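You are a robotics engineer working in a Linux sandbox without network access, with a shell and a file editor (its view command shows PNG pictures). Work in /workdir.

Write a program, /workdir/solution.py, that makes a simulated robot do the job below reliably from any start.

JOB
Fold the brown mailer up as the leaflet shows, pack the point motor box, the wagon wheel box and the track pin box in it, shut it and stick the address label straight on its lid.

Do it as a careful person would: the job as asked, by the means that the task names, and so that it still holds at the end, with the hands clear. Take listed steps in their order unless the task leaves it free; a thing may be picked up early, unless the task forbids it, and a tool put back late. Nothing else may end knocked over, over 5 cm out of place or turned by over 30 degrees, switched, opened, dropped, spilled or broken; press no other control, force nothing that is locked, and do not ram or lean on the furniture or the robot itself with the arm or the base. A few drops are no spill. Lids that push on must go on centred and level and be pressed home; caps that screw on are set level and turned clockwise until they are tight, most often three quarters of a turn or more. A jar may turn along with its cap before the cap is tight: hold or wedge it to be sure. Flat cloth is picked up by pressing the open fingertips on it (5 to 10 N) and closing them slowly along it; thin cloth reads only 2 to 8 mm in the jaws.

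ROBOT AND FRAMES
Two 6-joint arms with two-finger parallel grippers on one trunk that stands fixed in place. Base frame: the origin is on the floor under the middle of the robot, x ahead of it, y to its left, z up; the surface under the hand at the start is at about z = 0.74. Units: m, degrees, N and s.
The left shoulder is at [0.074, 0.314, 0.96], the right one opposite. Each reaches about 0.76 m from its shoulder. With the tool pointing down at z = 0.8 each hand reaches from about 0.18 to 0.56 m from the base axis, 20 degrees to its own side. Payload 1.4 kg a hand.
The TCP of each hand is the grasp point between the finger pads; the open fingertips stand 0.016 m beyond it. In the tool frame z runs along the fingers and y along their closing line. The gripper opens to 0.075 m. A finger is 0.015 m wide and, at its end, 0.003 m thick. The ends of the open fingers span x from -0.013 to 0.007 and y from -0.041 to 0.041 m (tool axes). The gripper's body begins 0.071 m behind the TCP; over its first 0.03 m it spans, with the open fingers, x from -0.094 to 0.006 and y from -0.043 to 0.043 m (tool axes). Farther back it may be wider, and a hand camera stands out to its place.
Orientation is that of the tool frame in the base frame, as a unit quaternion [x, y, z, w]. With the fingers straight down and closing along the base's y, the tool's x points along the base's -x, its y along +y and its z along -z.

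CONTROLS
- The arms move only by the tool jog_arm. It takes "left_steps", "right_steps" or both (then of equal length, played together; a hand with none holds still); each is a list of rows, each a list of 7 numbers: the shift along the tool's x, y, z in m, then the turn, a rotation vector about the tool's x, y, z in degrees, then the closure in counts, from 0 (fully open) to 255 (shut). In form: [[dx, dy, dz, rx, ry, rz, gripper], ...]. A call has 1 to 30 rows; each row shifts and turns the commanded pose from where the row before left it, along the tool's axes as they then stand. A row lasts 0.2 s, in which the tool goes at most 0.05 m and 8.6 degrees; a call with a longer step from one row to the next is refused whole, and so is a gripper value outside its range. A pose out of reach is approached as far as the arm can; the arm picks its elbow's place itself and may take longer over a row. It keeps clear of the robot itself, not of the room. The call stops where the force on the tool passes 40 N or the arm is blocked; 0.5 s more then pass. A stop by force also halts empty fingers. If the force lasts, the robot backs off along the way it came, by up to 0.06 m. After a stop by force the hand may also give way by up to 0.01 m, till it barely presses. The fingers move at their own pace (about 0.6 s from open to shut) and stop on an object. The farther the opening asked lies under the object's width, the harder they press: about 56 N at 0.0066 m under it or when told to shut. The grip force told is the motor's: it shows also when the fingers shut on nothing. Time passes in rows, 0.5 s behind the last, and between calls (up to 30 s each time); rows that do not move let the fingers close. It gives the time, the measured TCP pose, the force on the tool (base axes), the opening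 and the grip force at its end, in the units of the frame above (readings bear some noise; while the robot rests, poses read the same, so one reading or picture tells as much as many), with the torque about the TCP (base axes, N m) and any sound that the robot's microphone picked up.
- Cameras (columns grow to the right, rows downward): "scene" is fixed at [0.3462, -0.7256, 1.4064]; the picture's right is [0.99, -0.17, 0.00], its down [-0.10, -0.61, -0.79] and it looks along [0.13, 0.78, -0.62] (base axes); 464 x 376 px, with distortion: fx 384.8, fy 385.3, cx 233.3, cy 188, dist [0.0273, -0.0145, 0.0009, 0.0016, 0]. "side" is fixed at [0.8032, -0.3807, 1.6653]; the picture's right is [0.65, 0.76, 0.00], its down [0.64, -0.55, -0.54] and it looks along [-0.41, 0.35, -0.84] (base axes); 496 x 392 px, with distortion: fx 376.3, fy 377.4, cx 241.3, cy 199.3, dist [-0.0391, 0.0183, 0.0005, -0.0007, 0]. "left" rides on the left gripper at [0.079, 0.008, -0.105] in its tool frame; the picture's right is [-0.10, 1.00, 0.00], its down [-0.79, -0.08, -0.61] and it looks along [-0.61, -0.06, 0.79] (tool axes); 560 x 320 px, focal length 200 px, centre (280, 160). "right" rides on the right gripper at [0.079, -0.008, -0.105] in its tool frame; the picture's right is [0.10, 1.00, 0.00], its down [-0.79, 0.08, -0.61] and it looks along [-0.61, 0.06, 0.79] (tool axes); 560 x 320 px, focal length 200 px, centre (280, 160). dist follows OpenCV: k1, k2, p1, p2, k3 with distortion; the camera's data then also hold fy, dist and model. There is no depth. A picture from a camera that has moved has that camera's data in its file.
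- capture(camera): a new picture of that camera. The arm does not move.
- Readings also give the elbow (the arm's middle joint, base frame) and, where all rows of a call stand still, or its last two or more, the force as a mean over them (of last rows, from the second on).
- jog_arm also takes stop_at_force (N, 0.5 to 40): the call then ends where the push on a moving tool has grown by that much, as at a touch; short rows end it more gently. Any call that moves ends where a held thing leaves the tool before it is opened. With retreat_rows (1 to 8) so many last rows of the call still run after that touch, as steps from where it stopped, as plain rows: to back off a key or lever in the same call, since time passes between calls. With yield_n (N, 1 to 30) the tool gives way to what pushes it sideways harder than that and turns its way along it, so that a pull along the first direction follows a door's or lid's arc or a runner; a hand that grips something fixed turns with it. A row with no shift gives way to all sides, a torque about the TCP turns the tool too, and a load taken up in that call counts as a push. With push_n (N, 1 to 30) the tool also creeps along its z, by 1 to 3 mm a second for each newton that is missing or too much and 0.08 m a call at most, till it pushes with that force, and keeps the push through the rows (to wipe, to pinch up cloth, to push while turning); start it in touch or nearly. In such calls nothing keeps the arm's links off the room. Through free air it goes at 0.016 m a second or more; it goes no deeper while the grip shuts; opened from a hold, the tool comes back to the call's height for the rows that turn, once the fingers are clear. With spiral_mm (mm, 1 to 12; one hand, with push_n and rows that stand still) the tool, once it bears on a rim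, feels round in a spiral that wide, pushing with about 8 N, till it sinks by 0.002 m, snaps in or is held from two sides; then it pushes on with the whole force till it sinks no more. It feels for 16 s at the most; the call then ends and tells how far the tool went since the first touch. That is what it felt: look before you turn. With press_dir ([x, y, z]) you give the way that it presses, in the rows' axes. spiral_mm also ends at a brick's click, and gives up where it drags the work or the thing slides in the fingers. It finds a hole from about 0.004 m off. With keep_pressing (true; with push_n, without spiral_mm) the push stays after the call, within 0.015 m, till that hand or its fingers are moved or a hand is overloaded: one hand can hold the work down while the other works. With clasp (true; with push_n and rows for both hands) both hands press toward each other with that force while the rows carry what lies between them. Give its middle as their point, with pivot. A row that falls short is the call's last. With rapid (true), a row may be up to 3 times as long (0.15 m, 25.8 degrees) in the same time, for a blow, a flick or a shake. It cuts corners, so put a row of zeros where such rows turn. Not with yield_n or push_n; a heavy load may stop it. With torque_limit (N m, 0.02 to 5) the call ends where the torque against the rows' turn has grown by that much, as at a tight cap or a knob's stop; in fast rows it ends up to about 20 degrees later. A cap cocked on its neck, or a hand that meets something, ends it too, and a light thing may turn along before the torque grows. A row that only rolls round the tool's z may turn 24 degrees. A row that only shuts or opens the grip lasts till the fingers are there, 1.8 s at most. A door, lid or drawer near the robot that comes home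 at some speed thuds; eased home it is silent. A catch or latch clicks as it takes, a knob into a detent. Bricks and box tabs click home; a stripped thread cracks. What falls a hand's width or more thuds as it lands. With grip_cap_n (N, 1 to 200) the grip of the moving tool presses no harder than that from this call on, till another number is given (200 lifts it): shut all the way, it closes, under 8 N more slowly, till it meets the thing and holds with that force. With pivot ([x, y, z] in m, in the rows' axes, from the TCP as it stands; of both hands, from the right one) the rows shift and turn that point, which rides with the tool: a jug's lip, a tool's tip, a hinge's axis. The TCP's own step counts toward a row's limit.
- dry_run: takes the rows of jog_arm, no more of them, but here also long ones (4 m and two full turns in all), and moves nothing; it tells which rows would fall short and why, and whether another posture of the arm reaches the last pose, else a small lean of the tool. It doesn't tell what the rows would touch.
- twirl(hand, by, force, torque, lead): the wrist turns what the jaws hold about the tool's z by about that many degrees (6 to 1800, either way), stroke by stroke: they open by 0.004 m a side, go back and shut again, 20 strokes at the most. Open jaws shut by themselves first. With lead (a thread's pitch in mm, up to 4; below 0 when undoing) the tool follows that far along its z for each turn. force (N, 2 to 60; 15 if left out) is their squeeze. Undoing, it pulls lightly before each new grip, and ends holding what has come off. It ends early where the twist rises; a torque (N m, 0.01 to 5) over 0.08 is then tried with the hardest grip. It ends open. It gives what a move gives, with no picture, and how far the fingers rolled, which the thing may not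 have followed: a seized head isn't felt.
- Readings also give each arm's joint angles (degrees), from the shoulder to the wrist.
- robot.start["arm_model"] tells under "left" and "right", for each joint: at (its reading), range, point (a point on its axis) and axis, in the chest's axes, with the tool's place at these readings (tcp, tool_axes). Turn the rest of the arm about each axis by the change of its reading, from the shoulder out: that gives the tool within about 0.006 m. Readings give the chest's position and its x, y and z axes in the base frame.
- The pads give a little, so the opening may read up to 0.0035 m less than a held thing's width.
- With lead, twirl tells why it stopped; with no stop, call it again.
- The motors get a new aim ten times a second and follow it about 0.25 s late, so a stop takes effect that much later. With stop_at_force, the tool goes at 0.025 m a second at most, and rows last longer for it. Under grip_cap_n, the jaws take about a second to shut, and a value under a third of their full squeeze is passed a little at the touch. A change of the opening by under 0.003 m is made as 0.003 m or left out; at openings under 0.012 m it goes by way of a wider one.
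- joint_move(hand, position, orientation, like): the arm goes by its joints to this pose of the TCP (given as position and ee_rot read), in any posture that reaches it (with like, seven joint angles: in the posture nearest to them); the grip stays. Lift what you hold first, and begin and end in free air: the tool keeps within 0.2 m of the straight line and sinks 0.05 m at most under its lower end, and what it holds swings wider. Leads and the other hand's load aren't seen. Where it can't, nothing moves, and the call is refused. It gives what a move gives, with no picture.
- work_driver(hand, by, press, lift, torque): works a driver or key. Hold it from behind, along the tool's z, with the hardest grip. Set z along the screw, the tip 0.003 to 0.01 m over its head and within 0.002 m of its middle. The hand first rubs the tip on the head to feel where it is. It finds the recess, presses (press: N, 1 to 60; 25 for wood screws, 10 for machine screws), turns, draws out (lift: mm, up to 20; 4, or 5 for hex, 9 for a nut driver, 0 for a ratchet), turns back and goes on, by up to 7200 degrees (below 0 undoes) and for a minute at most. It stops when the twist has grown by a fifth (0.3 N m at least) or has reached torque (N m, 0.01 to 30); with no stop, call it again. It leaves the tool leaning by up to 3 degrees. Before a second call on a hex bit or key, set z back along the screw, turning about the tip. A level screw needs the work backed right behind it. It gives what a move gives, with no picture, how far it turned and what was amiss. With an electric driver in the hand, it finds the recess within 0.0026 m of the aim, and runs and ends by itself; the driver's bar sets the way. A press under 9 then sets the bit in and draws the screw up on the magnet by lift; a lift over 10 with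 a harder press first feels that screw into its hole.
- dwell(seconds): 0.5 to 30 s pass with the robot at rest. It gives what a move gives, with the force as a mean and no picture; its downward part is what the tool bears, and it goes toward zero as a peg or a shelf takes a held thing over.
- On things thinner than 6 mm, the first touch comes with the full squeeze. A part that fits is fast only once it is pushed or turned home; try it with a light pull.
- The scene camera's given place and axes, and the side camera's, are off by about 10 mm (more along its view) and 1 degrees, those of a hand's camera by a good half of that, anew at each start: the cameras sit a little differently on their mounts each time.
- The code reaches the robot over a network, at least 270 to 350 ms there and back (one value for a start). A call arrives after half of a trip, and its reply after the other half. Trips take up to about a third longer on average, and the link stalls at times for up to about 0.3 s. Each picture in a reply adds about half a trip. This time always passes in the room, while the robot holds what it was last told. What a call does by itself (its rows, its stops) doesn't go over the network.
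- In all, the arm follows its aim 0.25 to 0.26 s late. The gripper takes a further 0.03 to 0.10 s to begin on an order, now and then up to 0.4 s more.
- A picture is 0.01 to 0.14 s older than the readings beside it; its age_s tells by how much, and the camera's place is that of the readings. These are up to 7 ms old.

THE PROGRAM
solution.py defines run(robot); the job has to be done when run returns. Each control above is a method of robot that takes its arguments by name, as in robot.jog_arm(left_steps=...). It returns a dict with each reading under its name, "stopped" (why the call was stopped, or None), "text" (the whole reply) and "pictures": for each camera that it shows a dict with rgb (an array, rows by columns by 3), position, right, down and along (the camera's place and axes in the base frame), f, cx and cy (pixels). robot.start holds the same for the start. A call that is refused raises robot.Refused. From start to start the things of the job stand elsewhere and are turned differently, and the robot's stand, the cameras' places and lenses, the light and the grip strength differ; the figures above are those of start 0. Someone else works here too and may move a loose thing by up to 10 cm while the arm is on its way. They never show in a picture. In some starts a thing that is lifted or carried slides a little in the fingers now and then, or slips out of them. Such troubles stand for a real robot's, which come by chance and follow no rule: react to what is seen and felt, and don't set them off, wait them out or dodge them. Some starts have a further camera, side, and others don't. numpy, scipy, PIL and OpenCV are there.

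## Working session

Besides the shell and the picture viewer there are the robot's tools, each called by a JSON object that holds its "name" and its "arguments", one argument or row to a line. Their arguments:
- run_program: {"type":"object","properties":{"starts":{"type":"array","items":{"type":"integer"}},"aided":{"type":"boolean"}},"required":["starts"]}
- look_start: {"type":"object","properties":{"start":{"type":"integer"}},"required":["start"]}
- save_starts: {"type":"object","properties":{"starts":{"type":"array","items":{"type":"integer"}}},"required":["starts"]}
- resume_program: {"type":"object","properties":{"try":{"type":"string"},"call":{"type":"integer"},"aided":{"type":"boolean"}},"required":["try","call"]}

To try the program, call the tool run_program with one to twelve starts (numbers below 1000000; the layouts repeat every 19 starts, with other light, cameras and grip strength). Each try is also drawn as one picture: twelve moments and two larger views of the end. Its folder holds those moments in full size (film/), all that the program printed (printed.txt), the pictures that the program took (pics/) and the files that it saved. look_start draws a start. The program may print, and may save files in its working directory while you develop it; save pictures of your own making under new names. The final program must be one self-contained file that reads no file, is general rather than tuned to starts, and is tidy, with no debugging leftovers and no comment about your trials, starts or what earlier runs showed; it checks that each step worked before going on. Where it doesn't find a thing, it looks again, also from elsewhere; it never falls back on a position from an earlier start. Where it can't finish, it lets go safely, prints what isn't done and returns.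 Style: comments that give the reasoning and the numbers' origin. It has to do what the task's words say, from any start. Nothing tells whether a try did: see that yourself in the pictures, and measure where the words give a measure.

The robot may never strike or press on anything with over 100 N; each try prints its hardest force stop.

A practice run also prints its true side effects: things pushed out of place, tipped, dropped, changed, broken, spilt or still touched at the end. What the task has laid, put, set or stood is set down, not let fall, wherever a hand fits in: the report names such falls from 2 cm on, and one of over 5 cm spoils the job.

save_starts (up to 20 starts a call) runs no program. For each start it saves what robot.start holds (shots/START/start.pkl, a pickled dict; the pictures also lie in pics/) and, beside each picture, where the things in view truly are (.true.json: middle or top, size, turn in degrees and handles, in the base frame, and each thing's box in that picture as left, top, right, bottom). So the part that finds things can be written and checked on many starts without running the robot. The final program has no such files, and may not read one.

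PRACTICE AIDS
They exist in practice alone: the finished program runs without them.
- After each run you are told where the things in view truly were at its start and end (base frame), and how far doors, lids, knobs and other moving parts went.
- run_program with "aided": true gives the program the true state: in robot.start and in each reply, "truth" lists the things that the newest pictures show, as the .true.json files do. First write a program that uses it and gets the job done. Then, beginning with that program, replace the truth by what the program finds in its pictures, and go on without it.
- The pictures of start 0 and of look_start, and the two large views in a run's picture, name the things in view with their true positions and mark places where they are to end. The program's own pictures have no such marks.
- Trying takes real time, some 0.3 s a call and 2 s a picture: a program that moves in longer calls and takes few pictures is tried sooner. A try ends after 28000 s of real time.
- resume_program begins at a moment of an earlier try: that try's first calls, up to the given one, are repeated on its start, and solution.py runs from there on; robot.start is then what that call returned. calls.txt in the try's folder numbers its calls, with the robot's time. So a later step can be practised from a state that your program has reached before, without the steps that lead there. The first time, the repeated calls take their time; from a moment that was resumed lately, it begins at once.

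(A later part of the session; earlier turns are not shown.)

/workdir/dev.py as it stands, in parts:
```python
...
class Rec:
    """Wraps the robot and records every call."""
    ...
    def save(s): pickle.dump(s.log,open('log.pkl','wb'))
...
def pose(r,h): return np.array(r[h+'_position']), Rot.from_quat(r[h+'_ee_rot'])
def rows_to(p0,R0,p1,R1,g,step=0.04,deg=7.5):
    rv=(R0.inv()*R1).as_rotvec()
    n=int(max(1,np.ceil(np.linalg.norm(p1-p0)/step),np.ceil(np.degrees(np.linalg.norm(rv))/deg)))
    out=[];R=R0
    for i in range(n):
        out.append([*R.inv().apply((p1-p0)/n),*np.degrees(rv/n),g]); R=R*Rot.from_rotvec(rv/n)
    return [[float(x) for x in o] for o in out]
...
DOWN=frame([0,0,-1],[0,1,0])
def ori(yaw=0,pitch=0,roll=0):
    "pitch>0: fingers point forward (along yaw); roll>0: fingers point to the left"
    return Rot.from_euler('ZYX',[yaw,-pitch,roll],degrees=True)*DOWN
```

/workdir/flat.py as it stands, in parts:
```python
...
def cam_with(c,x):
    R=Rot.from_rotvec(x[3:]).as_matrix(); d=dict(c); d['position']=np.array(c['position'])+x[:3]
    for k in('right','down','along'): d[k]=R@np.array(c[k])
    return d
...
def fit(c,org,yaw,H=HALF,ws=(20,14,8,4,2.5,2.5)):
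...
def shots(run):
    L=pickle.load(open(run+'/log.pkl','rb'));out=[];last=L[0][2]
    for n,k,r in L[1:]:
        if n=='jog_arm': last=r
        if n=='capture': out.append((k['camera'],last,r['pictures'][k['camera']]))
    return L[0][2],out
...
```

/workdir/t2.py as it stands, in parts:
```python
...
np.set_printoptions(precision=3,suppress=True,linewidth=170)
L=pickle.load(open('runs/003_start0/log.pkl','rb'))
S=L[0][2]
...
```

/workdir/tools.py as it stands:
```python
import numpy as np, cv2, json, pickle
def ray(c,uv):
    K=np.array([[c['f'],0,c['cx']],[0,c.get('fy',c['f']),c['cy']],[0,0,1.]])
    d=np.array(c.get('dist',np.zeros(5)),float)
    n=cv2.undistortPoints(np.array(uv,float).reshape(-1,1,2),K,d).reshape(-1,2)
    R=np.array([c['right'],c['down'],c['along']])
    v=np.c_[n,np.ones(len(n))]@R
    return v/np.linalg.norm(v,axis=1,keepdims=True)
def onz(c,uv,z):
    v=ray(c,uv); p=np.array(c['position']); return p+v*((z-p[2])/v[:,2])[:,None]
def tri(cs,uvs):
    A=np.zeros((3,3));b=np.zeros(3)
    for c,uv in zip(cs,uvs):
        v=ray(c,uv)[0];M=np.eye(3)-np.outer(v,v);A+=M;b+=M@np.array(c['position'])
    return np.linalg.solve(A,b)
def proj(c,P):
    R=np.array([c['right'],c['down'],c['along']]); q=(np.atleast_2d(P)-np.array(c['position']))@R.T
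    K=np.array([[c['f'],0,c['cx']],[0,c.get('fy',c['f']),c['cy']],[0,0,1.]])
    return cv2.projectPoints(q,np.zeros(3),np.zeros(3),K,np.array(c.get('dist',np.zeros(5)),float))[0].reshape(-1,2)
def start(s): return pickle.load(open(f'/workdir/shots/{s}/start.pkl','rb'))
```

```bash
cd /workdir; cat > kin.py <<'EOF'
import numpy as np
from scipy.spatial.transform import Rotation as Rot
J=[0,1,3,4,5,6]
def rot(a,t):
    K=np.array([[0,-a[2],a[1]],[a[2],0,-a[0]],[-a[1],a[0],0]]);return np.eye(3)+np.sin(t)*K+(1-np.cos(t))*K@K
class Kin:
    def __init__(s,m,chest=(0,0,0.96)):
        s.a=np.array(m['axis'])[J];s.a/=np.linalg.norm(s.a,axis=1,keepdims=True)
        s.c=np.array(m['point'])[J]+chest;s.q0=np.radians(m['at'])[J];s.lim=np.radians(m['range'])[J]
        s.p=np.array(m['tcp'])+chest;s.R=Rot.from_matrix(np.array(m['tool_axes']).T).as_matrix()
    def fk(s,q,full=False):
        R=np.eye(3);p=np.zeros(3);A=[];C=[]
        for j in range(6):
            A.append(R@s.a[j]);C.append(p+R@s.c[j])
            Rj=rot(s.a[j],q[j]-s.q0[j]);p=p+R@(s.c[j]-Rj@s.c[j]);R=R@Rj
        if full: return p+R@s.p,R@s.R,np.array(A),np.array(C)
        return p+R@s.p,R@s.R
    def tau(s,q):
        p,R,A,C=s.fk(q,True)
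        ms=[(1,1.47,(C[1]+C[2])/2),(2,0.98,(C[2]+C[3])/2),(3,0.47,C[4]),(4,0.4,C[5]),(5,0.7,p+R@[-0.035,0,-0.11])]
        return np.array([sum(np.cross(x-C[j],[0,0,-9.81*m])@A[j] for k,m,x in ms if k>=j) for j in range(6)])
    def ik(s,p,R,q,n=40):
        q=np.array(q,float)
        for i in range(n):
            p1,R1,A,C=s.fk(q,True);e=np.r_[p-p1,0.2*Rot.from_matrix(R@R1.T).as_rotvec()]
            if e@e<1e-10: break
            Jm=np.r_[np.cross(A,p1-C).T,0.2*A.T];d=np.linalg.solve(Jm.T@Jm+1e-5*np.eye(6),Jm.T@e)
            q=np.clip(q+d*min(1,0.4/abs(d).max()),s.lim[:,0],s.lim[:,1])
        return q,np.linalg.norm(e)
def qof(r,h): return np.radians(r[h+'_joint angles'])[J]
EOF
cat > t3.py <<'EOF'
from flat import *
from kin import *
D=pickle.load(open('cal0.pkl','rb'));S=start(0)
for h in('right','left'):
    K=Kin(S['arm_model'][h]);d=[x for x in D if x[0]==h and len(x[3])>60 and np.median(abs(x[7]))<0.3]
    pre=[]
    for _,r,c,Q,m,nn,x,res in d:
        q=qof(r,h);p,R=K.fk(q);Rc=np.array([c['right'],c['down'],c['along']]).T
        pre.append((q,K.tau(q),R.T@(c['position']-p),R.T@Rc))
    mp=np.mean([x[2] for x in pre],0);mR=Rot.from_matrix([x[3] for x in pre]).mean().as_matrix()
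    print(h,len(d),mp*1000,'sd',np.std([x[2] for x in pre],0)*1000,'tau sd',np.std([x[1] for x in pre],0),np.mean([x[1] for x in pre],0))
    for name,use in [('off',[0,1]),('off+comp',[0,1,2]),('off+comp+back',[0,1,2,3]),('+base',[0,1,2,3,4]),('+sin',[0,1,2,3,5,6]),('+scale',[0,1,2,3,7])]:
        mask=np.zeros((8,6));mask[use]=1
        def cams(z):
            z=z.reshape(8,6)*mask;out=[]
            for (q,t,_,_),dd in zip(pre,d):
                p,R=K.fk(q+np.radians(z[0]+z[2]*t+z[3]*np.tanh(t/0.05)+z[5]*np.sin(q)+z[6]*np.cos(q)+z[7]*q))
                B=Rot.from_rotvec(z[4,3:],degrees=True).as_matrix();p=K.c[0]+B@(p-K.c[0])+z[4,:3]/1000;R=B@R
                Rc=R@Rot.from_rotvec(z[1,3:],degrees=True).as_matrix()@mR;c=dict(dd[2],position=p+R@(mp+z[1,:3]/1000),right=Rc[:,0],down=Rc[:,1],along=Rc[:,2]);out.append(c)
            return out
        def f(z): return np.r_[np.concatenate([((proj(c,dd[3][::3])-dd[4][::3])*dd[5][::3]).sum(1)-dd[7][::3] for c,dd in zip(cams(z),d)]),z*0.2]
        o=least_squares(f,np.zeros(48),loss='soft_l1');print(name,'rms px',np.sqrt(np.mean(o.fun[:-48]**2)).round(2));print((o.x.reshape(8,6)*mask)[use].round(2).tolist())
EOF
python3 t3.py
```

```text
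right 21 [  78.555   -8.253 -105.253] sd [0.372 0.523 0.443] tau sd [0.    1.82  0.168 0.301 0.124 0.012] [ 0.    11.082  5.161  0.244  0.024 -0.003]
off rms px 1.81
[[-1.24, 0.71, 0.17, 1.15, -1.14, 0.5], [3.12, 0.34, 2.15, 0.16, 0.11, -0.61]]
off+comp rms px 1.57
[[-1.38, 3.12, -1.68, 1.83, -1.31, 0.6], [4.68, 0.41, -1.48, 0.18, -0.22, -0.8], [0.0, -0.08, 0.03, 0.16, -2.38, 16.37]]
off+comp+back rms px 1.48
[[-1.46, 1.76, -0.82, 1.86, -1.37, 0.83], [5.04, 0.65, -2.22, 0.26, -0.31, -1.11], [0.0, -0.1, -0.02, -0.16, -4.79, 0.49], [0.0, 1.75, -0.82, 0.24, 0.36, 1.0]]
+base rms px 1.11
[[-0.36, 3.06, -1.18, 1.36, -1.97, 1.33], [5.77, 0.8, 3.62, 0.35, -0.38, -0.99], [-0.0, -0.08, 0.22, 0.4, -1.65, 0.41], [0.0, 3.06, -1.19, 0.18, 0.65, 0.46], [7.06, -3.39, 8.08, 1.27, -2.5, -0.36]]
+sin rms px 0.95
[[-1.59, -5.38, 5.11, -0.23, 0.69, 0.48], [3.65, 0.69, 1.37, 0.45, -0.67, -1.49], [0.0, 2.48, -2.58, 1.71, -13.96, 0.66], [0.0, -5.37, 5.11, -0.01, 0.75, -0.15], [-1.19, -20.16, 0.73, 3.44, -2.34, -0.01], [0.9, -0.12, -1.03, 0.74, 4.83, 0.58]]
+scale rms px 1.09
[[-0.53, 3.82, -2.24, 5.81, 7.67, 1.0], [4.49, 0.89, -1.55, 0.44, -0.87, -1.45], [0.0, -0.68, 0.54, -2.38, -15.07, 0.5], [0.0, 3.82, -2.24, 0.41, 0.49, 0.28], [-1.52, 3.16, -0.63, -2.21, -5.83, 0.08]]
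left 21 [  79.315    7.95  -104.238] sd [0.326 0.32  0.241] tau sd [0.    1.705 0.205 0.231 0.148 0.015] [ 0.    11.596  5.269  0.401  0.067 -0.007]
off rms px 1.06
[[-0.72, 0.27, 0.56, -0.28, -0.46, 0.89], [7.04, -0.18, -3.57, 0.04, -0.02, 0.1]]
off+comp rms px 0.99
[[-0.77, -0.11, 0.67, -0.15, -0.55, 0.86], [7.38, -0.18, -1.78, -0.04, -0.02, 0.12], [0.0, 0.03, -0.09, 0.8, 0.12, 3.02]]
off+comp+back rms px 0.97
[[-0.76, -0.05, 0.32, -0.54, -0.55, 0.86], [7.39, -0.17, -1.69, -0.04, -0.02, 0.11], [-0.0, 0.03, -0.08, 0.69, 0.07, -0.26], [0.0, -0.05, 0.32, 0.45, 0.01, 0.24]]
+base rms px 0.73
[[-0.1, 0.0, 0.82, -0.23, -0.89, 1.26], [7.15, -0.2, -3.77, 0.14, -0.02, -0.2], [-0.0, 0.04, -0.23, 0.48, 0.45, -0.52], [0.0, 0.0, 0.82, 0.27, -0.11, 0.2], [2.83, 2.07, -4.41, 0.36, -1.12, 0.13]]
+sin rms px 0.91
[[-3.93, -0.34, 2.05, -2.06, -1.78, 1.24], [7.59, -0.29, -3.15, 0.02, -0.07, 0.02], [-0.0, 0.39, -0.92, 1.91, -0.08, 0.88], [0.0, -0.34, 2.05, 0.17, 0.16, -0.04], [2.01, -3.77, 0.85, 1.69, 1.38, 0.09], [2.58, -0.8, 0.07, -0.08, -0.52, -0.57]]
+scale rms px 0.96
[[-0.89, -0.31, 0.6, -0.77, -1.54, 0.89], [7.41, -0.21, -1.9, -0.05, 0.04, 0.16], [-0.0, 0.1, -0.2, 0.88, 1.05, -0.4], [0.0, -0.31, 0.6, 0.42, 0.02, 0.37], [0.16, -0.37, 0.04, 0.15, 0.63, 0.1]]
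```

```bash
cd /workdir; cat > t4.py <<'EOF'
from flat import *
from kin import *
D=pickle.load(open('cal0.pkl','rb'));S=start(0)
L=pickle.load(open('runs/003_start0/log.pkl','rb'))
for h,m in(('right',[3.5,0.5,1,0.2,0,-0.6]),('left',[7.2,-0.2,-3,0,0,0])):
    K=Kin(S['arm_model'][h]);d=[x for x in D if x[0]==h]
    hist=[(r['t'],qof(r,h)) for n,k,r in L if n in('start','jog_arm')]
    rows=[]
    for _,r,c,Q,mm,nn,x,res in d:
        q=qof(r,h);p,R=K.fk(q);c2=cam_with(c,x);Rc=np.array([c2['right'],c2['down'],c2['along']]).T;Rc0=np.array([c['right'],c['down'],c['along']]).T
        mp=R.T@(c['position']-p)+np.array(m[:3])/1000;mR=Rot.from_rotvec(m[3:],degrees=True).as_matrix()@R.T@Rc0
        Rt=Rc@mR.T;pt=c2['position']-Rt@mp
        K.lim=K.lim*2
        q2,e=K.ik(pt,Rt,q)
        i=[t for t,_ in hist].index(r['t']);b=np.zeros(6)
        for (t0,qa),(t1,qb) in zip(hist[:i],hist[1:i+1]): b=np.clip(b+np.degrees(qb-qa),-1,1)
        print(h[0],np.median(abs(res)).round(2),np.degrees(q).round(0),np.degrees(q2-q).round(1),b.round(0),K.tau(q)[3:5].round(1))
EOF
python3 t4.py | tr -s ' '
```

```text
r 0.13 [ 43. 26. 111. 12. 112. 2.] [-1.6 1.8 -1.1 1.6 -1.8 0. ] [ 1. 1. 1. -1. 1. -1.] [ 1. -0.2]
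r 0.19 [ 51. 50. 55. 76. 88. -28.] [-1.6 1.4 -1. 2.2 -0.8 0.1] [ 1. 1. -1. 1. -1. -1.] [ 0.1 -0. ]
r 0.19 [ 44. 24. 106. 34. 109. 24.] [-1.6 1.8 -0.9 1.4 -1.6 -0.4] [-1. -1. 1. -1. 1. 1.] [ 0.6 -0.1]
r 0.18 [25. 50. 48. 86. 73. 21.] [-1. 2.6 -3.8 3.4 -1. 1. ] [-1. 1. -1. 1. -1. -1.] [0. 0.2]
r 0.22 [ 25. 22. 89. 65. 72. -70.] [-0.9 1.3 -1.1 2.4 -1. 0.8] [-1. -1. 1. -1. -1. -1.] [0.3 0.1]
r 0.18 [ 31. 52. 42. 86. 80. -45.] [ 3.3 -19.6 86.4 381.9 48.3 -23.6] [ 1. 1. -1. 1. 1. 1.] [0.2 0.1]
r 0.17 [48. 37. 68. 74. 97. 64.] [ -1.3 81.9 232.2 -131.7 166.9 -179.7] [ 1. -1. 1. -1. 1. 1.] [ 0.2 -0. ]
r 0.18 [37. 58. 36. 85. 84. 23.] [ -1.3 -24.6 475.8 183.7 553.7 -179.5] [-1. 1. -1. 1. -1. -1.] [0.2 0.1]
r 0.15 [ 30. 14. 109. 34. 92. 28.] [ -4. 111.3 915.2 -105. 931.5 183.5] [-1. -1. 1. -1. 1. 1.] [0.8 0. ]
r 0.21 [24. 73. 17. 80. 73. 26.] [ -1. 14.9 2165.1 -198.2 2016.1 -179.5] [-1. 1. -1. -0. -1. -1.] [0.4 0.2]
r 0.22 [24. 72. 19. 79. 72. 26.] [ 4.8 -26.1 4076.8 401.9 4023.5 -55.7] [-1. -0. 1. -1. -1. -1.] [0.4 0.2]
r 0.5 [17. 37. 81. 54. 75. 12.] [ -0.8 89.5 8145.1 -133.2 8132. 177.4] [-1. -1. 1. -1. 1. -1.] [0.3 0.1]
r 0.16 [ 49. 50. 45. 87. 86. -39.] [ -1.4 62.1 16469. -148.1 16389.3 179.9] [ 1. 1. -1. 1. 0. -1.] [ 0.1 -0. ]
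r 0.14 [ 35. 35. 96. 36. 64. -44.] [ -1.8 72.4 32672.4 103. 32758.6 -0.9] [-1. -1. 1. -1. -1. -1.] [0.5 0.2]
r 0.13 [ 40. 67. 35. 85. 78. -40.] [ -1.4 3. 65515.6 363.8 65519.2 0.5] [ 1. 1. -1. 1. 1. 1.] [-0.1 0.1]
r 0.13 [ 51. 54. 57. 82. 99. -12.] [ -1.1 1.8 131038.9 1.8 131039.4 0.9] [ 1. -1. 1. -1. 1. 1.] [-0.2 -0.1]
r 0.22 [ 43. 65. 29. 82. 104. 50.] [ -1.3 -5.8 262114.7 3. 262078.8 0.3] [-1. 1. -1. -1. 1. 1.] [ 0.2 -0.1]
r 0.1 [ 34. 60. 49. 78. 69. -54.] [ 4.5 -17.5 524239.2 388.9 524219. -27.8] [-1. -1. 1. -1. -1. -1.] [-0. 0.1]
r 0.15 [ 61. 26. 94. 59. 108. -40.] [ -1.4 107.3 1048507.4 -112. 1048467.9 180.6] [ 1. -1. 0. -1. 1. 1.] [ 0.2 -0.2]
r 0.1 [ 54. 61. 40. 87. 105. -24.] [ -1.3 -24.2 2097112.5 171.3 2097150.4 -180.1] [-1. 1. -1. 1. -1. 1.] [-0.1 -0.2]
r 0.2 [ 28. 25. 108. 30. 69. -22.] [ -1.6 111.8 4194196.4 -108.3 4194235.4 181.8] [-1. -1. 1. -1. -1. 1.] [0.6 0.2]
r 0.17 [35. 62. 37. 85. 89. 26.] [ -1.2 51.7 8388650.5 -160. 8388542.1 -179.4] [ 1. 1. -0. 1. 1. 1.] [-0. 0.]
l 0.13 [ 34. 16. 105. 33. 80. -57.] [-0.4 0.2 -0.1 0.5 0. 1. ] [ 1. -1. 0. -0. -1. -1.] [0.9 0. ]
l 0.12 [ 36. 74. 19. 87. 70. -36.] [-0.6 3.6 -6.6 3.5 -0. 1. ] [ 1. 1. -1. 1. -1. 1.] [0.1 0.1]
l 0.19 [31. 44. 81. 36. 74. -9.] [-0.7 0.4 0.1 0.2 -0.6 0.5] [-1. -1. 1. -1. 1. 1.] [0.7 0.1]
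l 0.16 [ 35. 74. 17. 81. 75. -25.] [-0.6 -3.3 15.2 -3. -0.2 1. ] [ 1. 1. -1. 1. 1. -1.] [0.4 0.1]
l 0.21 [ 34. 73. 18. 81. 75. -22.] [ -0.4 -12.6 46.4 -5. -0.2 0.9] [ 1. 1. -0. 1. 1. 1.] [0.4 0.1]
l 0.14 [46. 25. 85. 53. 88. -9.] [ 18. 38.1 58.4 90.9 53.7 -87.8] [ 1. -1. 1. -1. 1. 1.] [0.6 0. ]
l 0.25 [ 60. 37. 92. 46. 127. 59.] [ -0.1 96.6 202.8 -118.7 129.1 181.5] [ 1. 1. 1. -1. 1. 1.] [ 0.3 -0.3]
l 0.17 [ 17. 46. 77. 56. 60. -10.] [ -0.7 -6.7 435.1 182. 599.6 -179.1] [-1. 1. -1. 1. -1. -1.] [0.1 0.2]
l 0.28 [ 26. 76. 18. 88. 65. -18.] [ -0.5 32. 1049. -180.4 959.2 181. ] [ 1. 1. -1. 1. 1. -1.] [0.1 0.2]
l 0.13 [ 54. 34. 89. 48. 111. -50.] [ -0.5 94.7 2009.9 -123.5 1938.1 181.3] [ 1. -1. 1. -1. 1. -1.] [ 0.4 -0.2]
l 0.33 [ 27. 30. 102. 26. 63. 4.] [ 4. -49.1 4015.1 325.3 4032.6 24.1] [-1. -1. 1. -1. -1. 1.] [0.7 0.2]
l 0.26 [32. 63. 33. 88. 83. 30.] [ -1. 50.1 8212.8 -163.2 8114.3 180.7] [ 1. 1. -1. 1. 1. 1.] [0. 0.1]
l 0.13 [ 39. 23. 110. 29. 81. -43.] [ -0.6 -245.9 16374.6 -108. 16397.9 -179. ] [ 1. -1. 1. -1. -1. -1.] [0.6 0. ]
l 0.12 [ 52. 38. 82. 46. 120. 60.] [ -0.7 -0.1 32761.3 -1. 32759.8 0.6] [ 1. 1. -1. 1. 1. 1.] [ 0.6 -0.2]
l 0.12 [ 46. 66. 24. 86. 107. 58.] [ -0.5 -2.1 65525.6 356.9 65520. 1.2] [-1. 1. -1. 1. -1. -0.] [ 0.3 -0.1]
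l 0.15 [32. 51. 71. 42. 75. 34.] [ -0.5 0.1 131040.9 -0.6 131039.8 0.9] [-1. -0. 1. -1. -1. -1.] [0.6 0.2]
l 0.19 [22. 58. 37. 85. 67. 38.] [ -0.4 -5.1 262106.6 -2.1 262079.9 1.5] [-1. 1. -1. 1. -1. 1.] [0.1 0.2]
l 0.16 [ 27. 37. 97. 27. 73. -62.] [ -1.4 1.7 524190.7 76.3 524214.8 -53.2] [ 1. -1. 1. -1. 1. -1.] [0.7 0.1]
l 0.13 [29. 51. 69. 48. 68. 38.] [ -0.7 67.2 1048580.3 -147.3 1048543.7 180.9] [ 1. 1. -1. 1. -1. 0.] [0.5 0.2]
l 0.27 [32. 76. 19. 84. 76. 32.] [ -0.7 -34.2 2097132.6 184.3 2097208.3 -178.9] [ 1. 1. -1. 1. 1. -1.] [0.2 0.2]
l 0.15 [40. 49. 77. 36. 72. 9.] [ -1.3 69.8 4194253.1 -141.6 4194231.6 179.8] [ 1. -1. 1. -1. -1. -1.] [0.6 0.2]
l 0.28 [38. 78. 16. 78. 83. 22.] [ -0.7 8.3 8388737.3 -205.4 8388554.6 -179.7] [-1. 1. -1. 1. 1. 1.] [0.4 0.1]
```

```bash
cd /workdir; cat > t3.py <<'EOF'
from flat import *
from kin import *
import copy
D=pickle.load(open('cal0.pkl','rb'));S=start(0)
for h in('right','left'):
    K0=Kin(S['arm_model'][h]);K=copy.deepcopy(K0);d=[x for x in D if x[0]==h and len(x[3])>60 and np.median(abs(x[7]))<0.3]
    pre=[]
    for _,r,c,Q,m,nn,x,res in d:
        q=qof(r,h);p,R=K.fk(q);Rc=np.array([c['right'],c['down'],c['along']]).T
        pre.append((q,K.tau(q),R.T@(c['position']-p),R.T@Rc))
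    mp=np.mean([x[2] for x in pre],0);mR=Rot.from_matrix([x[3] for x in pre]).mean().as_matrix()
    for name,use,own in [('off',[0,1,2],0),('off own',[0,1,2],1),('base',[0,1,2,4],1),('f',[0,1,2,4,5],1),('links',[0,1,2,4,6,7,8],1),('axes',[0,1,2,4,6,7,8,9,10,11],1)]:
        mask=np.zeros((12,6));mask[use]=1
        def cams(z):
            z=z.reshape(12,6)*mask;out=[]
            K.c=K0.c+z[6:9].reshape(6,3)/1000;K.a=K0.a+z[9:12].reshape(6,3)/200;K.a/=np.linalg.norm(K.a,axis=1,keepdims=True)
            for (q,t,p1,R1),dd in zip(pre,d):
                p,R=K.fk(q+np.radians(z[0]+z[2]*t*[0,.1,.2,1,1,1]))
                B=Rot.from_rotvec(z[4,3:],degrees=True).as_matrix();p=K.c[0]+B@(p-K.c[0])+z[4,:3]/300;R=B@R
                Rc=R@Rot.from_rotvec(z[1,3:],degrees=True).as_matrix()@(R1 if own else mR);c=dict(dd[2],position=p+R@((p1 if own else mp)+z[1,:3]/200),right=Rc[:,0],down=Rc[:,1],along=Rc[:,2],f=200+z[5,0],cx=280+z[5,1],cy=160+z[5,2],dist=[z[5,3]/100,0,0,0,0]);out.append(c)
            return out
        g=lambda z:[((proj(c,dd[3][::4])-dd[4][::4])*dd[5][::4]).sum(1)-dd[7][::4] for c,dd in zip(cams(z),d)]
        idx=np.flatnonzero(mask)
        def ex(y): z=np.zeros(72);z[idx]=y;return z
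        o=least_squares(lambda y:np.r_[np.concatenate(g(ex(y))),y*0.3],np.zeros(len(idx)),loss='soft_l1');print(h,name,np.array([np.sqrt(np.mean(e**2)) for e in g(ex(o.x))]).round(1).tolist());print('    ',o.x.round(1).reshape(-1,6).tolist())
EOF
python3 t3.py | tr -d ','
```

```text
right off [1.1 1.3 1.2 1.4 1.2 1.9 1.0 1.9 1.7 2.2 1.9 0.8 1.2 2.0 0.9 1.8 1.4 2.5 0.9 0.6 2.3]
     [[-1.4 3.0 -1.7 1.8 -1.3 -0.0] [0.9 0.3 -0.3 0.2 -0.2 -0.2] [-0.0 -0.8 0.3 0.2 -2.3 14.8]]
right off own [1.3 1.6 1.1 1.4 1.0 1.6 1.1 1.6 1.6 1.5 1.2 0.8 1.3 1.3 1.1 1.1 0.9 2.5 0.9 0.6 1.9]
     [[-1.3 2.4 -0.8 1.5 -1.2 1.5] [0.6 -0.4 -0.1 0.1 -0.0 -1.7] [-0.0 -0.6 -0.1 0.1 -2.0 9.7]]
right base [0.7 0.9 0.7 0.7 1.1 1.3 0.7 1.1 0.8 1.6 1.5 0.6 0.5 0.8 1.0 0.6 1.0 1.1 0.6 0.2 1.1]
     [[-0.2 3.6 -1.6 1.4 -1.9 -0.6] [0.8 1.0 0.5 0.2 -0.1 1.3] [0.0 -0.3 1.1 0.5 1.6 2.0] [2.4 -1.4 0.8 0.6 -2.0 -0.2]]
right f [0.7 0.9 0.8 0.6 1.1 1.2 0.7 1.0 0.8 1.5 1.4 0.6 0.5 0.8 0.9 0.7 1.0 1.1 0.6 0.3 1.0]
     [[-0.2 3.9 -1.7 1.2 -1.9 -0.6] [0.9 0.9 0.7 0.3 0.3 1.4] [-0.0 -0.3 1.3 0.6 2.2 0.9] [2.4 -1.3 1.3 0.7 -2.1 -0.2] [-0.3 -0.7 -1.5 0.4 0.0 0.0]]
right links [0.8 0.7 0.8 0.6 0.8 0.9 0.8 1.1 0.9 1.1 1.1 0.6 0.6 0.9 1.0 1.0 0.8 0.8 0.5 0.4 1.1]
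     [[-0.1 3.3 -1.5 1.8 -1.6 -0.3] [1.1 0.5 -1.0 0.1 0.1 1.2] [-0.0 -1.9 1.0 -0.3 -0.4 -0.3] [3.0 -1.2 -0.6 -0.4 -0.6 -0.1] [3.2 2.3 0.0 -8.9 -3.0 -0.9] [1.7 1.1 0.0 1.7 1.1 -0.6] [1.0 -1.6 1.2 -3.1 -0.9 -0.0]]
right axes [0.7 0.4 0.6 0.6 1.0 0.6 0.7 1.0 0.7 0.9 1.0 0.8 0.5 1.0 0.7 1.0 0.7 0.7 0.3 0.4 1.1]
     [[-0.4 3.6 -2.4 2.3 -1.8 0.0] [1.2 0.6 -0.9 -0.1 -0.0 0.6] [0.0 -1.7 1.3 -0.4 -0.5 -0.6] [2.4 -1.3 -0.9 -0.4 -0.7 -0.4] [7.7 -0.3 0.0 -8.0 -2.9 -2.0] [1.0 0.7 0.6 1.9 1.3 -0.6] [0.7 -1.0 1.4 -3.6 1.1 -0.0] [-0.1 -0.7 -0.0 0.4 0.3 1.2] [2.4 1.5 -0.1 1.7 1.1 -0.8] [1.3 -2.0 -0.2 0.6 0.3 0.0]]
left off [0.7 0.6 0.6 0.7 1.1 0.8 2.1 0.6 1.1 0.9 1.2 0.8 0.7 0.6 1.0 0.9 0.7 0.8 1.0 1.7 1.3]
     [[-0.8 -0.2 0.8 -0.2 -0.6 0.4] [1.5 -0.2 -0.3 -0.0 -0.0 -0.3] [0.0 0.3 -0.5 0.8 0.2 2.3]]
left off own [0.8 0.8 0.5 0.5 0.9 0.7 1.8 0.5 1.1 1.0 1.5 0.7 0.6 0.5 0.8 0.8 0.8 0.6 0.8 1.5 1.1]
     [[-0.8 -0.6 0.5 -0.2 -0.6 1.0] [1.5 0.1 -0.2 -0.1 0.0 0.3] [0.0 0.5 -0.1 0.8 0.1 2.6]]
left base [0.8 0.8 0.4 0.5 0.8 0.4 0.6 0.3 0.9 0.4 1.0 0.5 0.6 0.3 0.8 0.6 0.3 0.5 0.4 0.6 1.5]
     [[-0.1 -0.4 1.5 -0.1 -0.9 1.9] [1.4 0.3 -0.4 0.2 0.0 0.4] [0.0 0.6 -0.8 0.6 0.2 2.4] [0.8 0.5 -1.0 0.3 -1.2 0.1]]
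left f [0.7 0.7 0.5 0.5 0.8 0.5 0.5 0.3 0.8 0.4 1.0 0.6 0.6 0.3 0.7 0.5 0.3 0.4 0.5 0.6 1.2]
     [[-0.2 -0.2 1.3 -0.3 -1.0 1.8] [1.2 0.2 0.2 0.3 0.1 0.4] [0.0 0.4 -0.7 0.6 0.2 2.3] [0.5 0.6 -0.2 0.6 -0.9 0.2] [-1.3 -0.8 -0.7 -0.6 0.0 0.0]]
left links [0.5 0.7 0.5 0.5 0.8 0.4 0.6 0.3 0.6 0.3 0.9 0.5 0.6 0.2 0.6 0.5 0.1 0.4 0.4 0.6 1.6]
     [[-0.2 0.5 0.9 -0.0 -0.8 2.2] [1.3 0.5 0.5 0.3 0.1 0.8] [-0.0 1.3 -1.0 1.0 1.7 0.8] [0.6 2.4 -0.2 -0.4 -2.0 0.2] [-3.5 -1.4 0.0 3.0 2.8 -0.3] [-0.5 -0.5 0.5 0.5 0.5 -0.8] [-0.0 0.0 0.7 0.5 -0.5 -0.0]]
left axes [0.3 0.7 0.3 0.8 0.6 0.8 0.6 0.3 0.5 0.2 0.7 0.3 0.6 0.4 0.6 0.3 0.2 0.3 0.6 0.7 0.8]
     [[-0.4 0.3 0.8 0.2 -0.9 2.1] [1.3 0.5 0.2 0.4 0.2 0.8] [0.0 1.4 -1.1 0.9 1.9 0.1] [-0.1 1.8 -0.7 -0.4 -1.8 0.4] [-3.1 -2.3 -0.0 3.2 2.9 -0.6] [-0.2 -0.2 0.5 1.0 0.9 -1.1] [-0.1 0.0 1.0 -0.5 -0.7 -0.0] [1.6 0.0 0.0 0.0 0.0 -1.0] [-0.0 -0.0 0.7 0.9 0.9 1.4] [-0.3 0.4 -0.0 -0.3 0.1 0.0]]
```

```bash
cd /workdir; cat > solution.py <<'EOF'
import sys; sys.path.insert(0,'/workdir')
from dev import *
def run(robot):
    b=Rec(robot); r=b.start
    def go(h,p,R,g=0,n=1,**k):
        nonlocal r
        for _ in range(n):
            p0,R0=pose(r,h); p=np.array(p,float)
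            rows=rows_to(p0,R0,p,R,g,**k)
            for i in range(0,len(rows),30): r=b.jog_arm(**{h+'_steps':rows[i:i+30]})
        p1,R1=pose(r,h)
        b.p(h,'err',((p1-p)*1000).round(1),np.degrees((R1*R.inv()).as_rotvec()).round(1),r['stopped'],r[h+'_ft_force'],r[h+'_gripper_width'])
    def jog(h,rows,**k):
        nonlocal r
        r=b.jog_arm(**{h+'_steps':rows},**k); b.p(rows[0],len(rows),k,r['t'],r[h+'_position'],r[h+'_ee_rot'],r['stopped'],r[h+'_ft_force'],r.get(h+'_mean force'))
    for g in (0,64,128,192,255):
        go('right',[0.36,-0.05,0.85],ori(0,0,0),g,2); b.capture(camera='right')
    # gripper seen from the other hand
    for yaw,g in ((0,0),(0,255),(90,255),(90,0),(-60,128)):
        go('right',[0.36,-0.08,0.87],ori(yaw,0,0),g,2)
        go('left',[0.34,0.05,0.86],ori(-80,62,0),0,2); b.capture(camera='left')
    go('left',[0.3,0.45,0.95],DOWN)
    # backlash
    p=np.array([0.38,-0.06,0.86])
    for d,R in (([0.04,0,0],ori(10,0,0)),([-0.04,0,0],ori(-10,0,0)),([0,0.04,0],ori(0,0,10)),([0,-0.04,0],ori(0,0,-10)),([0,0,0.04],ori(0,10,0)),([0,0,-0.04],ori(0,-10,0))):
        go('right',p+d,R,255); go('right',p,DOWN,255); r=b.dwell(seconds=1); b.capture(camera='right')
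    # pressing on the base
    go('right',[0.38,-0.03,0.79],DOWN,255,2); b.capture(camera='right')
    for i in range(9):
        jog('right',[[0,0,0.005,0,0,0,255]]); jog('right',[[0,0,0,0,0,0,255]]*2); b.capture(camera='right')
    for i in range(4):
        jog('right',[[0,0,-0.005,0,0,0,255]]); b.capture(camera='right')
    go('right',[0.38,-0.03,0.79],DOWN,255,2)
    jog('right',[[0,0,0.005,0,0,0,255]]*10,stop_at_force=4); b.capture(camera='right')
    jog('right',[[0,0,0,0,0,0,255]]*3,push_n=8,keep_pressing=True); b.capture(camera='right'); b.p(r['text'])
    r=b.dwell(seconds=1); b.p(r['right_position'],r['right_ft_force'])
    go('right',[0.38,-0.03,0.85],DOWN,255)
    b.save()
EOF
```

```text
(no output)
```

{"name": "run_program", "arguments": {
  "starts": [0]
}}

```text
start 0: the program ran to its end; ended at 124 s after 111 calls; force stops 0; side effects: none; picture: runs/004_start0/film.png
truly, at the start (base frame, m): brown mailer middle [0.381, -0.015, 0.741], turned -89.0 degrees; point motor box middle [0.573, 0.393, 0.754], turned -5.0 degrees; brown mailer inside top [0.385, -0.015, 0.743], turned -89.0 degrees; wagon wheel box middle [0.565, 0.311, 0.754], turned -5.0 degrees; track pin box middle [0.557, 0.229, 0.754], turned -5.0 degrees; address label middle [0.507, -0.368, 0.815], turned -97.0 degrees; brown mailer right front ear middle [0.291, -0.131, 0.741], turned to -0.0 degrees (shut 90.0, open 0.0); brown mailer front wall middle [0.288, -0.016, 0.741], turned to 0.0 degrees (shut 90.0, open 0.0); brown mailer right outer wall middle [0.382, -0.145, 0.741], turned to -0.0 degrees (shut 90.0, open 0.0); brown mailer right wall top middle [0.383, -0.185, 0.741], turned to 0.0 degrees (shut 90.0, open 0.0); brown mailer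 right inner wall middle [0.383, -0.224, 0.741], turned to 0.0 degrees (shut 90.0, open 0.0); brown mailer right back ear middle [0.474, -0.13, 0.741], turned to 0.0 degrees (shut 90.0, open 0.0); brown mailer back wall middle [0.474, -0.014, 0.741], turned to -0.0 degrees (shut 90.0, open 0.0); brown mailer left front ear middle [0.288, 0.099, 0.741], turned to -0.0 degrees (shut 90.0, open 0.0); brown mailer left outer wall middle [0.38, 0.115, 0.741], turned to -0.0 degrees (shut 90.0, open 0.0); brown mailer left back ear middle [0.472, 0.101, 0.741], turned to 0.0 degrees (shut 90.0, open 0.0)
truly, at the end (base frame, m): brown mailer middle [0.381, -0.015, 0.741], turned -89.0 degrees; point motor box middle [0.573, 0.393, 0.754], turned -5.0 degrees; brown mailer inside top [0.385, -0.015, 0.743], turned -89.0 degrees; wagon wheel box middle [0.565, 0.311, 0.754], turned -5.0 degrees; track pin box middle [0.557, 0.229, 0.754], turned -5.0 degrees; address label middle [0.507, -0.368, 0.815], turned -97.0 degrees; brown mailer front wall middle [0.288, -0.016, 0.742], turned to 0.0 degrees (shut 90.0, open 0.0); brown mailer back wall middle [0.474, -0.015, 0.742], turned to 0.0 degrees (shut 90.0, open 0.0); brown mailer right outer wall middle [0.382, -0.145, 0.742], turned to 0.0 degrees (shut 90.0, open 0.0); brown mailer right front ear middle [0.29, -0.131, 0.742], turned to 0.0 degrees (shut 90.0, open 0.0); brown mailer right back ear middle [0.474, -0.13, 0.742], turned to 0.0 degrees (shut 90.0, open 0.0); brown mailer right wall top middle [0.383, -0.185, 0.742], turned to -0.0 degrees (shut 90.0, open 0.0); brown mailer left outer wall middle [0.38, 0.115, 0.742], turned to 0.0 degrees (shut 90.0, open 0.0); brown mailer left front ear middle [0.288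, 0.099, 0.742], turned to 0.0 degrees (shut 90.0, open 0.0); brown mailer left back ear middle [0.472, 0.101, 0.742], turned to 0.0 degrees (shut 90.0, open 0.0); brown mailer right inner wall middle [0.383, -0.224, 0.742], turned to -0.0 degrees (shut 90.0, open 0.0)
truly, parts that move: brown mailer right front ear turns from 90 (shut) to 0 (open) degrees: -0 at the start, -0 to -0 on the way, 0 at the end; brown mailer front wall turns from 90 (shut) to 0 (open) degrees: 0 at the start, 0 to 0 on the way, 0 at the end; brown mailer right outer wall turns from 90 (shut) to 0 (open) degrees: -0 at the start, -0 to -0 on the way, 0 at the end; brown mailer right wall top turns from 90 (shut) to 0 (open) degrees: 0 at the start, 0 to 0 on the way, -0 at the end; brown mailer right inner wall turns from 90 (shut) to 0 (open) degrees: 0 at the start, 0 to 0 on the way, -0 at the end; brown mailer right back ear turns from 90 (shut) to 0 (open) degrees: 0 at the start, 0 to 0 on the way, 0 at the end; brown mailer back wall turns from 90 (shut) to 0 (open) degrees: -0 at the start, -0 to -0 on the way, 0 at the end; brown mailer left front ear turns from 90 (shut) to 0 (open) degrees: -0 at the start, -0 to -0 on the way, 0 at the end
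```

```bash
cd /workdir; grep -v '^left_\|^right_\|^chest' runs/*4_start0/log.txt | tr -d ',' | sed -n '6,15p;28,80p' | cut -c1-170; python3 -c "
from flat import *
from PIL import Image
S,sh=shots('runs/004_start0')
ims=[c['rgb'] for h,r,c in sh]
g=lambda im:(255*(im/255.)**0.6).astype(np.uint8)
Image.fromarray(g(np.vstack([np.hstack([ims[i] for i in k]) for k in ([0,2,4],[5,6,7],[8,9,-1])]))).save('v/a.png')"
```

```text
right err [-0.8  0.   0.2] [-0.1 -0.1  0.1] None [-0.5 -1.1 -0.2] 0.075
left err [-0.4 -0.6 -1.1] [-0.   0.3 -0.1] None [-1.2 1.5 0.3] 0.075
right err [-1.   0.5 -1.2] [-0.1  0.1  0.2] None [1.3 0.7 0.8] 0.0
left err [ 1.1  1.1 -0.3] [-0.1 -0.  -0.1] None [0.6 -0.1 -0.6] 0.075
right err [ 0.9 -0.3  0.4] [ 0.1 -0.2 -0.2] None [-1.2 -1.1 -0.2] 0.0
left err [-0.9 -0.1  0.4] [ 0.3 -0.2  0.1] None [0.1 -0.5 -0.1] 0.075
right err [-0.2  0.1  0.7] [0.2 0.2 0.2] None [-0.5 -0.7 -0.3] 0.0747
left err [-1.2 -0.2  0. ] [-0.1  0.1 -0.3] None [0.6 -0.1 0.7] 0.075
right err [ 0.1 -0.6 -0.5] [-0.1  0.2 -0. ] None [0.7 0.7 0.3] 0.0377
left err [ 0.   0.2 -0.3] [ 0.2  0.  -0.1] None [-0.4 0.7 0.4] 0.075
right err [-1.1 -0.9 -2.4] [-0.1  1.1  0.5] None [2.2 1.2 1.3] 0.0
right err [ 1.3 -0.1 -0.7] [ 0.1 -0.2 -0.2] None [0.0 -0.8 0.2] 0.0
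[0 0 0.005 0 0 0 255] 1 {} 84.4 [0.381 -0.0308 0.7848] [0.003 1.0 0.0 0.002] None [-1.2 -0.7 0.1] None
[0 0 0 0 0 0 255] 2 {} 85.7 [0.3811 -0.0308 0.7848] [0.003 1.0 0.0 0.002] None [-0.6 0.9 -0.2] [-0.94 -0.57 0.04]
[0 0 0.005 0 0 0 255] 1 {} 87.1 [0.3813 -0.0303 0.781] [0.003 1.0 0.001 0.003] None [-0.1 -0.7 0.1] None
[0 0 0 0 0 0 255] 2 {} 88.4 [0.3813 -0.0304 0.7809] [0.003 1.0 0.001 0.003] None [-0.6 -0.4 1.0] [-0.26 -0.04 0.46]
[0 0 0.005 0 0 0 255] 1 {} 89.8 [0.3815 -0.0319 0.7753] [0.004 1.0 0.001 0.002] None [-1.3 -1.1 1.0] None
[0 0 0 0 0 0 255] 2 {} 91.0 [0.3815 -0.0319 0.7753] [0.004 1.0 0.001 0.002] None [-0.4 -0.1 0.3] [-0.68 -0.41 0.38]
[0 0 0.005 0 0 0 255] 1 {} 92.6 [0.3813 -0.0311 0.7722] [0.003 1.0 0.001 0.002] None [-0.8 0.7 0.7] None
[0 0 0 0 0 0 255] 2 {} 93.8 [0.3812 -0.0312 0.7721] [0.003 1.0 0.001 0.002] None [-0.7 0.3 0.8] [-0.25 -0.11 0.64]
[0 0 0.005 0 0 0 255] 1 {} 95.3 [0.3811 -0.031 0.7663] [0.003 1.0 0.001 0.002] None [-1.1 1.0 0.9] None
[0 0 0 0 0 0 255] 2 {} 96.5 [0.381 -0.0311 0.7663] [0.003 1.0 0.001 0.002] None [0.0 0.8 -0.2] [-0.13 0.08 0.48]
[0 0 0.005 0 0 0 255] 1 {} 98.0 [0.381 -0.0317 0.7614] [0.003 1.0 0.001 0.002] None [-0.8 -0.8 0.7] None
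[0 0 0 0 0 0 255] 2 {} 99.2 [0.3808 -0.0313 0.7608] [0.003 1.0 0.001 0.002] None [-0.3 0.5 0.8] [-0.06 0.16 0.66]
[0 0 0.005 0 0 0 255] 1 {} 100.7 [0.3813 -0.0318 0.7594] [0.003 1.0 0.001 0.002] None [-0.1 0.3 6.2] None
[0 0 0 0 0 0 255] 2 {} 101.9 [0.3813 -0.0318 0.7594] [0.003 1.0 0.001 0.002] None [0.6 -0.2 6.4] [0.13 -0.11 6.14]
[0 0 0.005 0 0 0 255] 1 {} 103.4 [0.3805 -0.0315 0.7582] [0.002 1.0 0.003 -0.001] None [0.1 -0.8 11.8] None
[0 0 0 0 0 0 255] 2 {} 104.6 [0.3804 -0.0314 0.7582] [0.003 1.0 0.003 -0.001] None [0.3 -1.1 13.0] [0.2 -0.97 12.89]
[0 0 0.005 0 0 0 255] 1 {} 106.1 [0.3794 -0.0308 0.757] [0.003 1.0 0.004 -0.003] None [2.7 -0.9 20.3] None
[0 0 0 0 0 0 255] 2 {} 107.3 [0.3795 -0.0308 0.7571] [0.003 1.0 0.004 -0.003] None [0.7 -1.4 19.4] [0.82 -1.12 19.48]
[0 0 -0.005 0 0 0 255] 1 {} 108.8 [0.3797 -0.0305 0.758] [0.003 1.0 0.005 -0.003] None [1.4 -0.2 15.3] None
[0 0 -0.005 0 0 0 255] 1 {} 110.3 [0.3801 -0.0306 0.759] [0.003 1.0 0.005 -0.003] None [0.7 -0.2 8.9] None
[0 0 -0.005 0 0 0 255] 1 {} 111.7 [0.3806 -0.0307 0.7599] [0.003 1.0 0.005 -0.003] None [1.6 0.7 5.3] None
[0 0 -0.005 0 0 0 255] 1 {} 113.2 [0.3805 -0.0324 0.7612] [0.003 1.0 0.002 -0.001] None [0.5 0.3 -0.9] None
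right err [1.5 0.  1.2] [0.  0.  0.1] None [1.3 0.9 0.0] 0.0
[0 0 0.005 0 0 0 255] 10 {'stop_at_force': 4} 118.2 [0.3801 -0.0299 0.7603] [-0.001 1.0 0.001 0.002] stopped in row 9 (right hand): the force on the tool changed by as mu
[0 0 0 0 0 0 255] 3 {'push_n': 8 'keep_pressing': True} 120.1 [0.3798 -0.0301 0.7596] [-0.001 1.0 0.001 0.002] None [1.6 0.7 6.6] [1.25 0.55 5.79]
t: 120.1
right joints allow a turn about the tool's z of: [80.0 -160.0]
[0.3798 -0.0302 0.7591] [-0.1 -0.5 8.6]
right err [-1.3 -2.  -7.9] [ 0.  -0.1  0.2] None [0.6 -0.4 -1.3] 0.0
```

View /workdir/v/a.png

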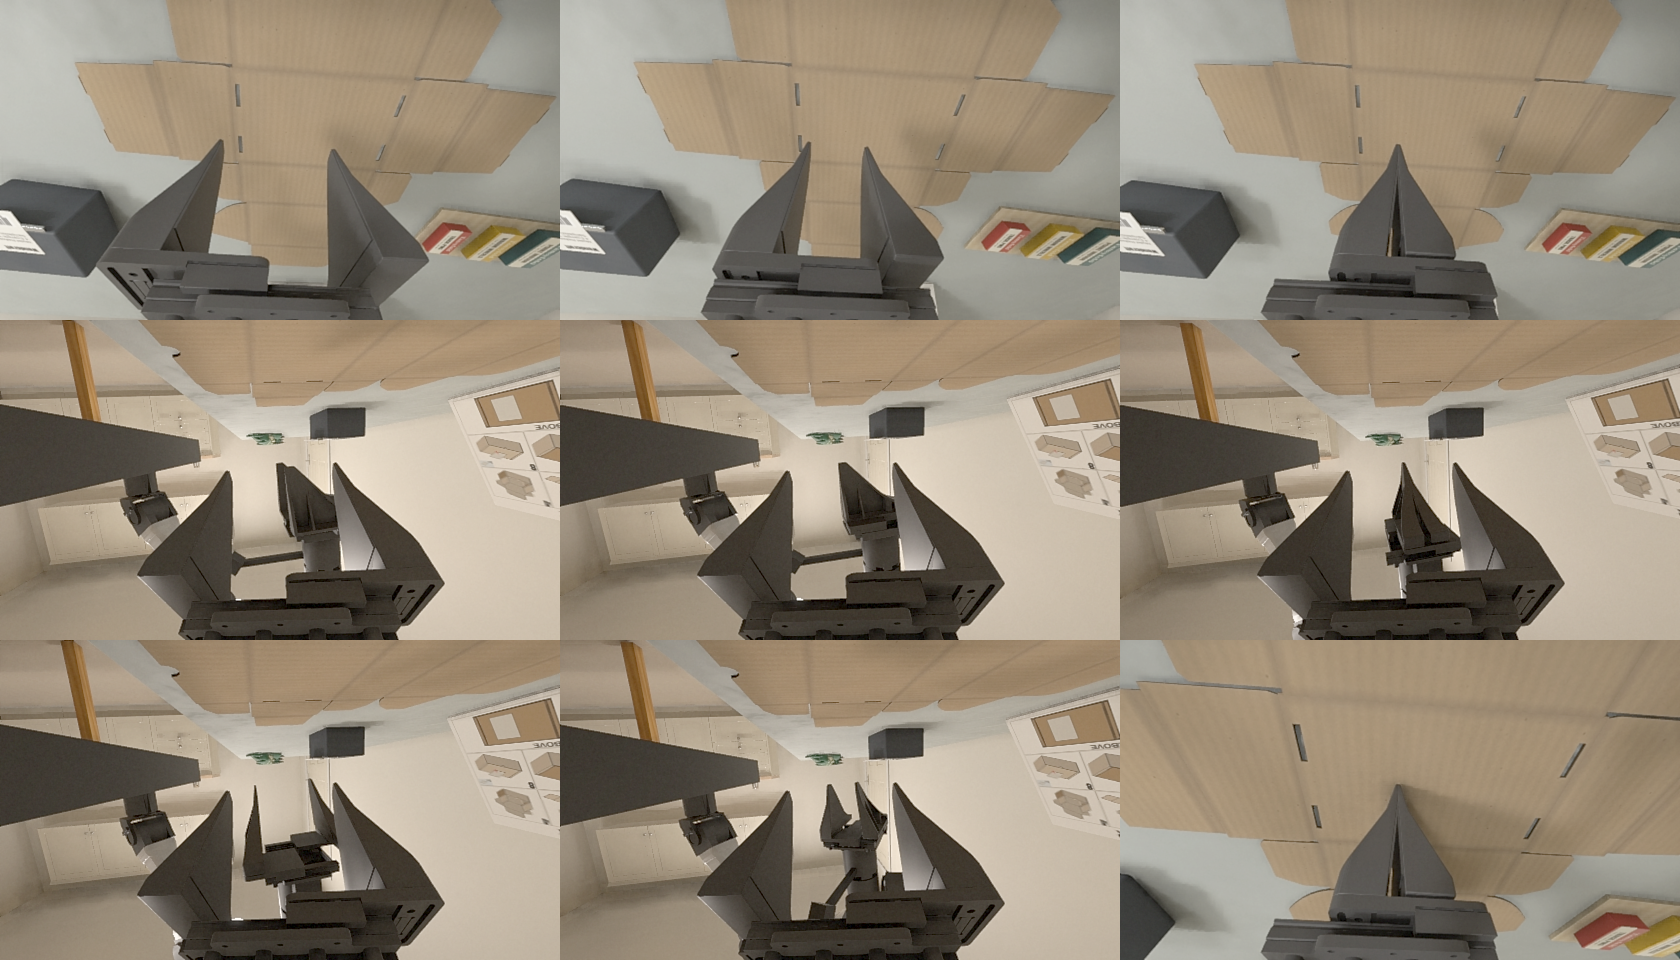

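```bash
cd /workdir; cat > t5.py <<'EOF'
from flat import *
from PIL import Image
S,sh=shots('runs/004_start0')
for i,(h,r,c) in enumerate(sh):
    if i<10: continue
    x,Q,m,nn,res,I,N=fit(c,np.array([0.381,-0.015]),0.65)
    c2=cam_with(c,x);dp=c2['position']+Rot.from_rotvec(x[3:]).apply(r[h+'_position']-c['position'])-r[h+'_position']
    print(i,len(Q),np.median(abs(res)).round(2),r[h+'_position'][2],r[h+'_ft_force'][2],(dp*1000).round(1),np.degrees(x[3:]).round(2))
g=lambda im:(255*(im/255.)**0.5).astype(np.uint8)
a=[cv2.resize(g(sh[i][2]['rgb'][130:240,240:350]),None,fx=4.5,fy=4.5,interpolation=cv2.INTER_CUBIC) for i in (6,7,8)]
b=[cv2.resize(g(sh[i][2]['rgb'][125:290,x0:x0+165]),None,fx=3,fy=3,interpolation=cv2.INTER_CUBIC) for i,x0 in ((0,85),(0,275),(4,195))]
Image.fromarray(np.vstack([np.hstack(a),np.hstack(b)])).save('v/a.png')
EOF
python3 t5.py
```

```text
10 177 0.25 0.8576 0.5 [-2.4 -5.8 -5. ] [-0.71  2.62 -1.45]
11 178 0.23 0.8609 0.4 [-3.  -4.1 -4.5] [-0.63  2.51 -1.24]
12 177 0.25 0.8625 0.3 [-2.6 -4.3 -4.3] [-0.58  2.56 -1.29]
13 175 0.23 0.8594 -0.5 [-2.2 -5.8 -4.9] [-0.73  2.58 -1.47]
14 176 0.23 0.8615 -0.8 [-2.9 -4.  -4.6] [-0.67  2.5  -1.22]
15 177 0.23 0.8576 1.3 [-2.1 -5.4 -4.6] [-0.64  2.63 -1.46]
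16 131 0.25 0.7893 0.2 [-2.5 -6.1 -5. ] [-0.85  2.71 -1.15]
17 127 0.28 0.7848 -0.2 [-2.  -6.3 -4.9] [-0.83  2.71 -1.17]
18 124 0.28 0.7809 1.0 [-1.8 -6.2 -4.8] [-0.86  2.73 -1.22]
19 118 0.27 0.7753 0.3 [-2.  -5.8 -5.1] [-0.89  2.71 -1.22]
20 116 0.28 0.7721 0.8 [-1.4 -6.1 -4.8] [-0.9   2.71 -1.29]
21 109 0.27 0.7663 -0.2 [-1.6 -6.2 -5. ] [-0.85  2.76 -1.26]
22 104 0.25 0.7608 0.8 [-1.3 -6.7 -4.9] [-0.84  2.74 -1.21]
23 102 0.23 0.7594 6.4 [-1.5 -5.8 -4.1] [-0.89  2.69 -1.23]
24 103 0.29 0.7582 13.0 [-0.8 -6.7 -2.9] [-0.72  2.73 -1.33]
25 102 0.24 0.7571 19.4 [ 0.1 -6.3 -2.2] [-0.81  2.52 -1.73]
26 102 0.23 0.758 15.3 [-0.2 -6.5 -3.1] [-0.84  2.62 -1.72]
27 103 0.26 0.759 8.9 [-0.5 -7.4 -4.1] [-0.76  2.74 -1.56]
28 103 0.26 0.7599 5.3 [-0.8 -7.6 -4.6] [-0.72  2.84 -1.43]
29 103 0.26 0.7612 -0.9 [-0.5 -7.5 -6. ] [-0.8   2.76 -1.45]
30 104 0.25 0.7603 3.7 [-0.7 -7.3 -5.3] [-0.9   2.69 -1.38]
31 104 0.25 0.7596 6.6 [-0.8 -7.2 -4.2] [-0.91  2.69 -1.37]
```

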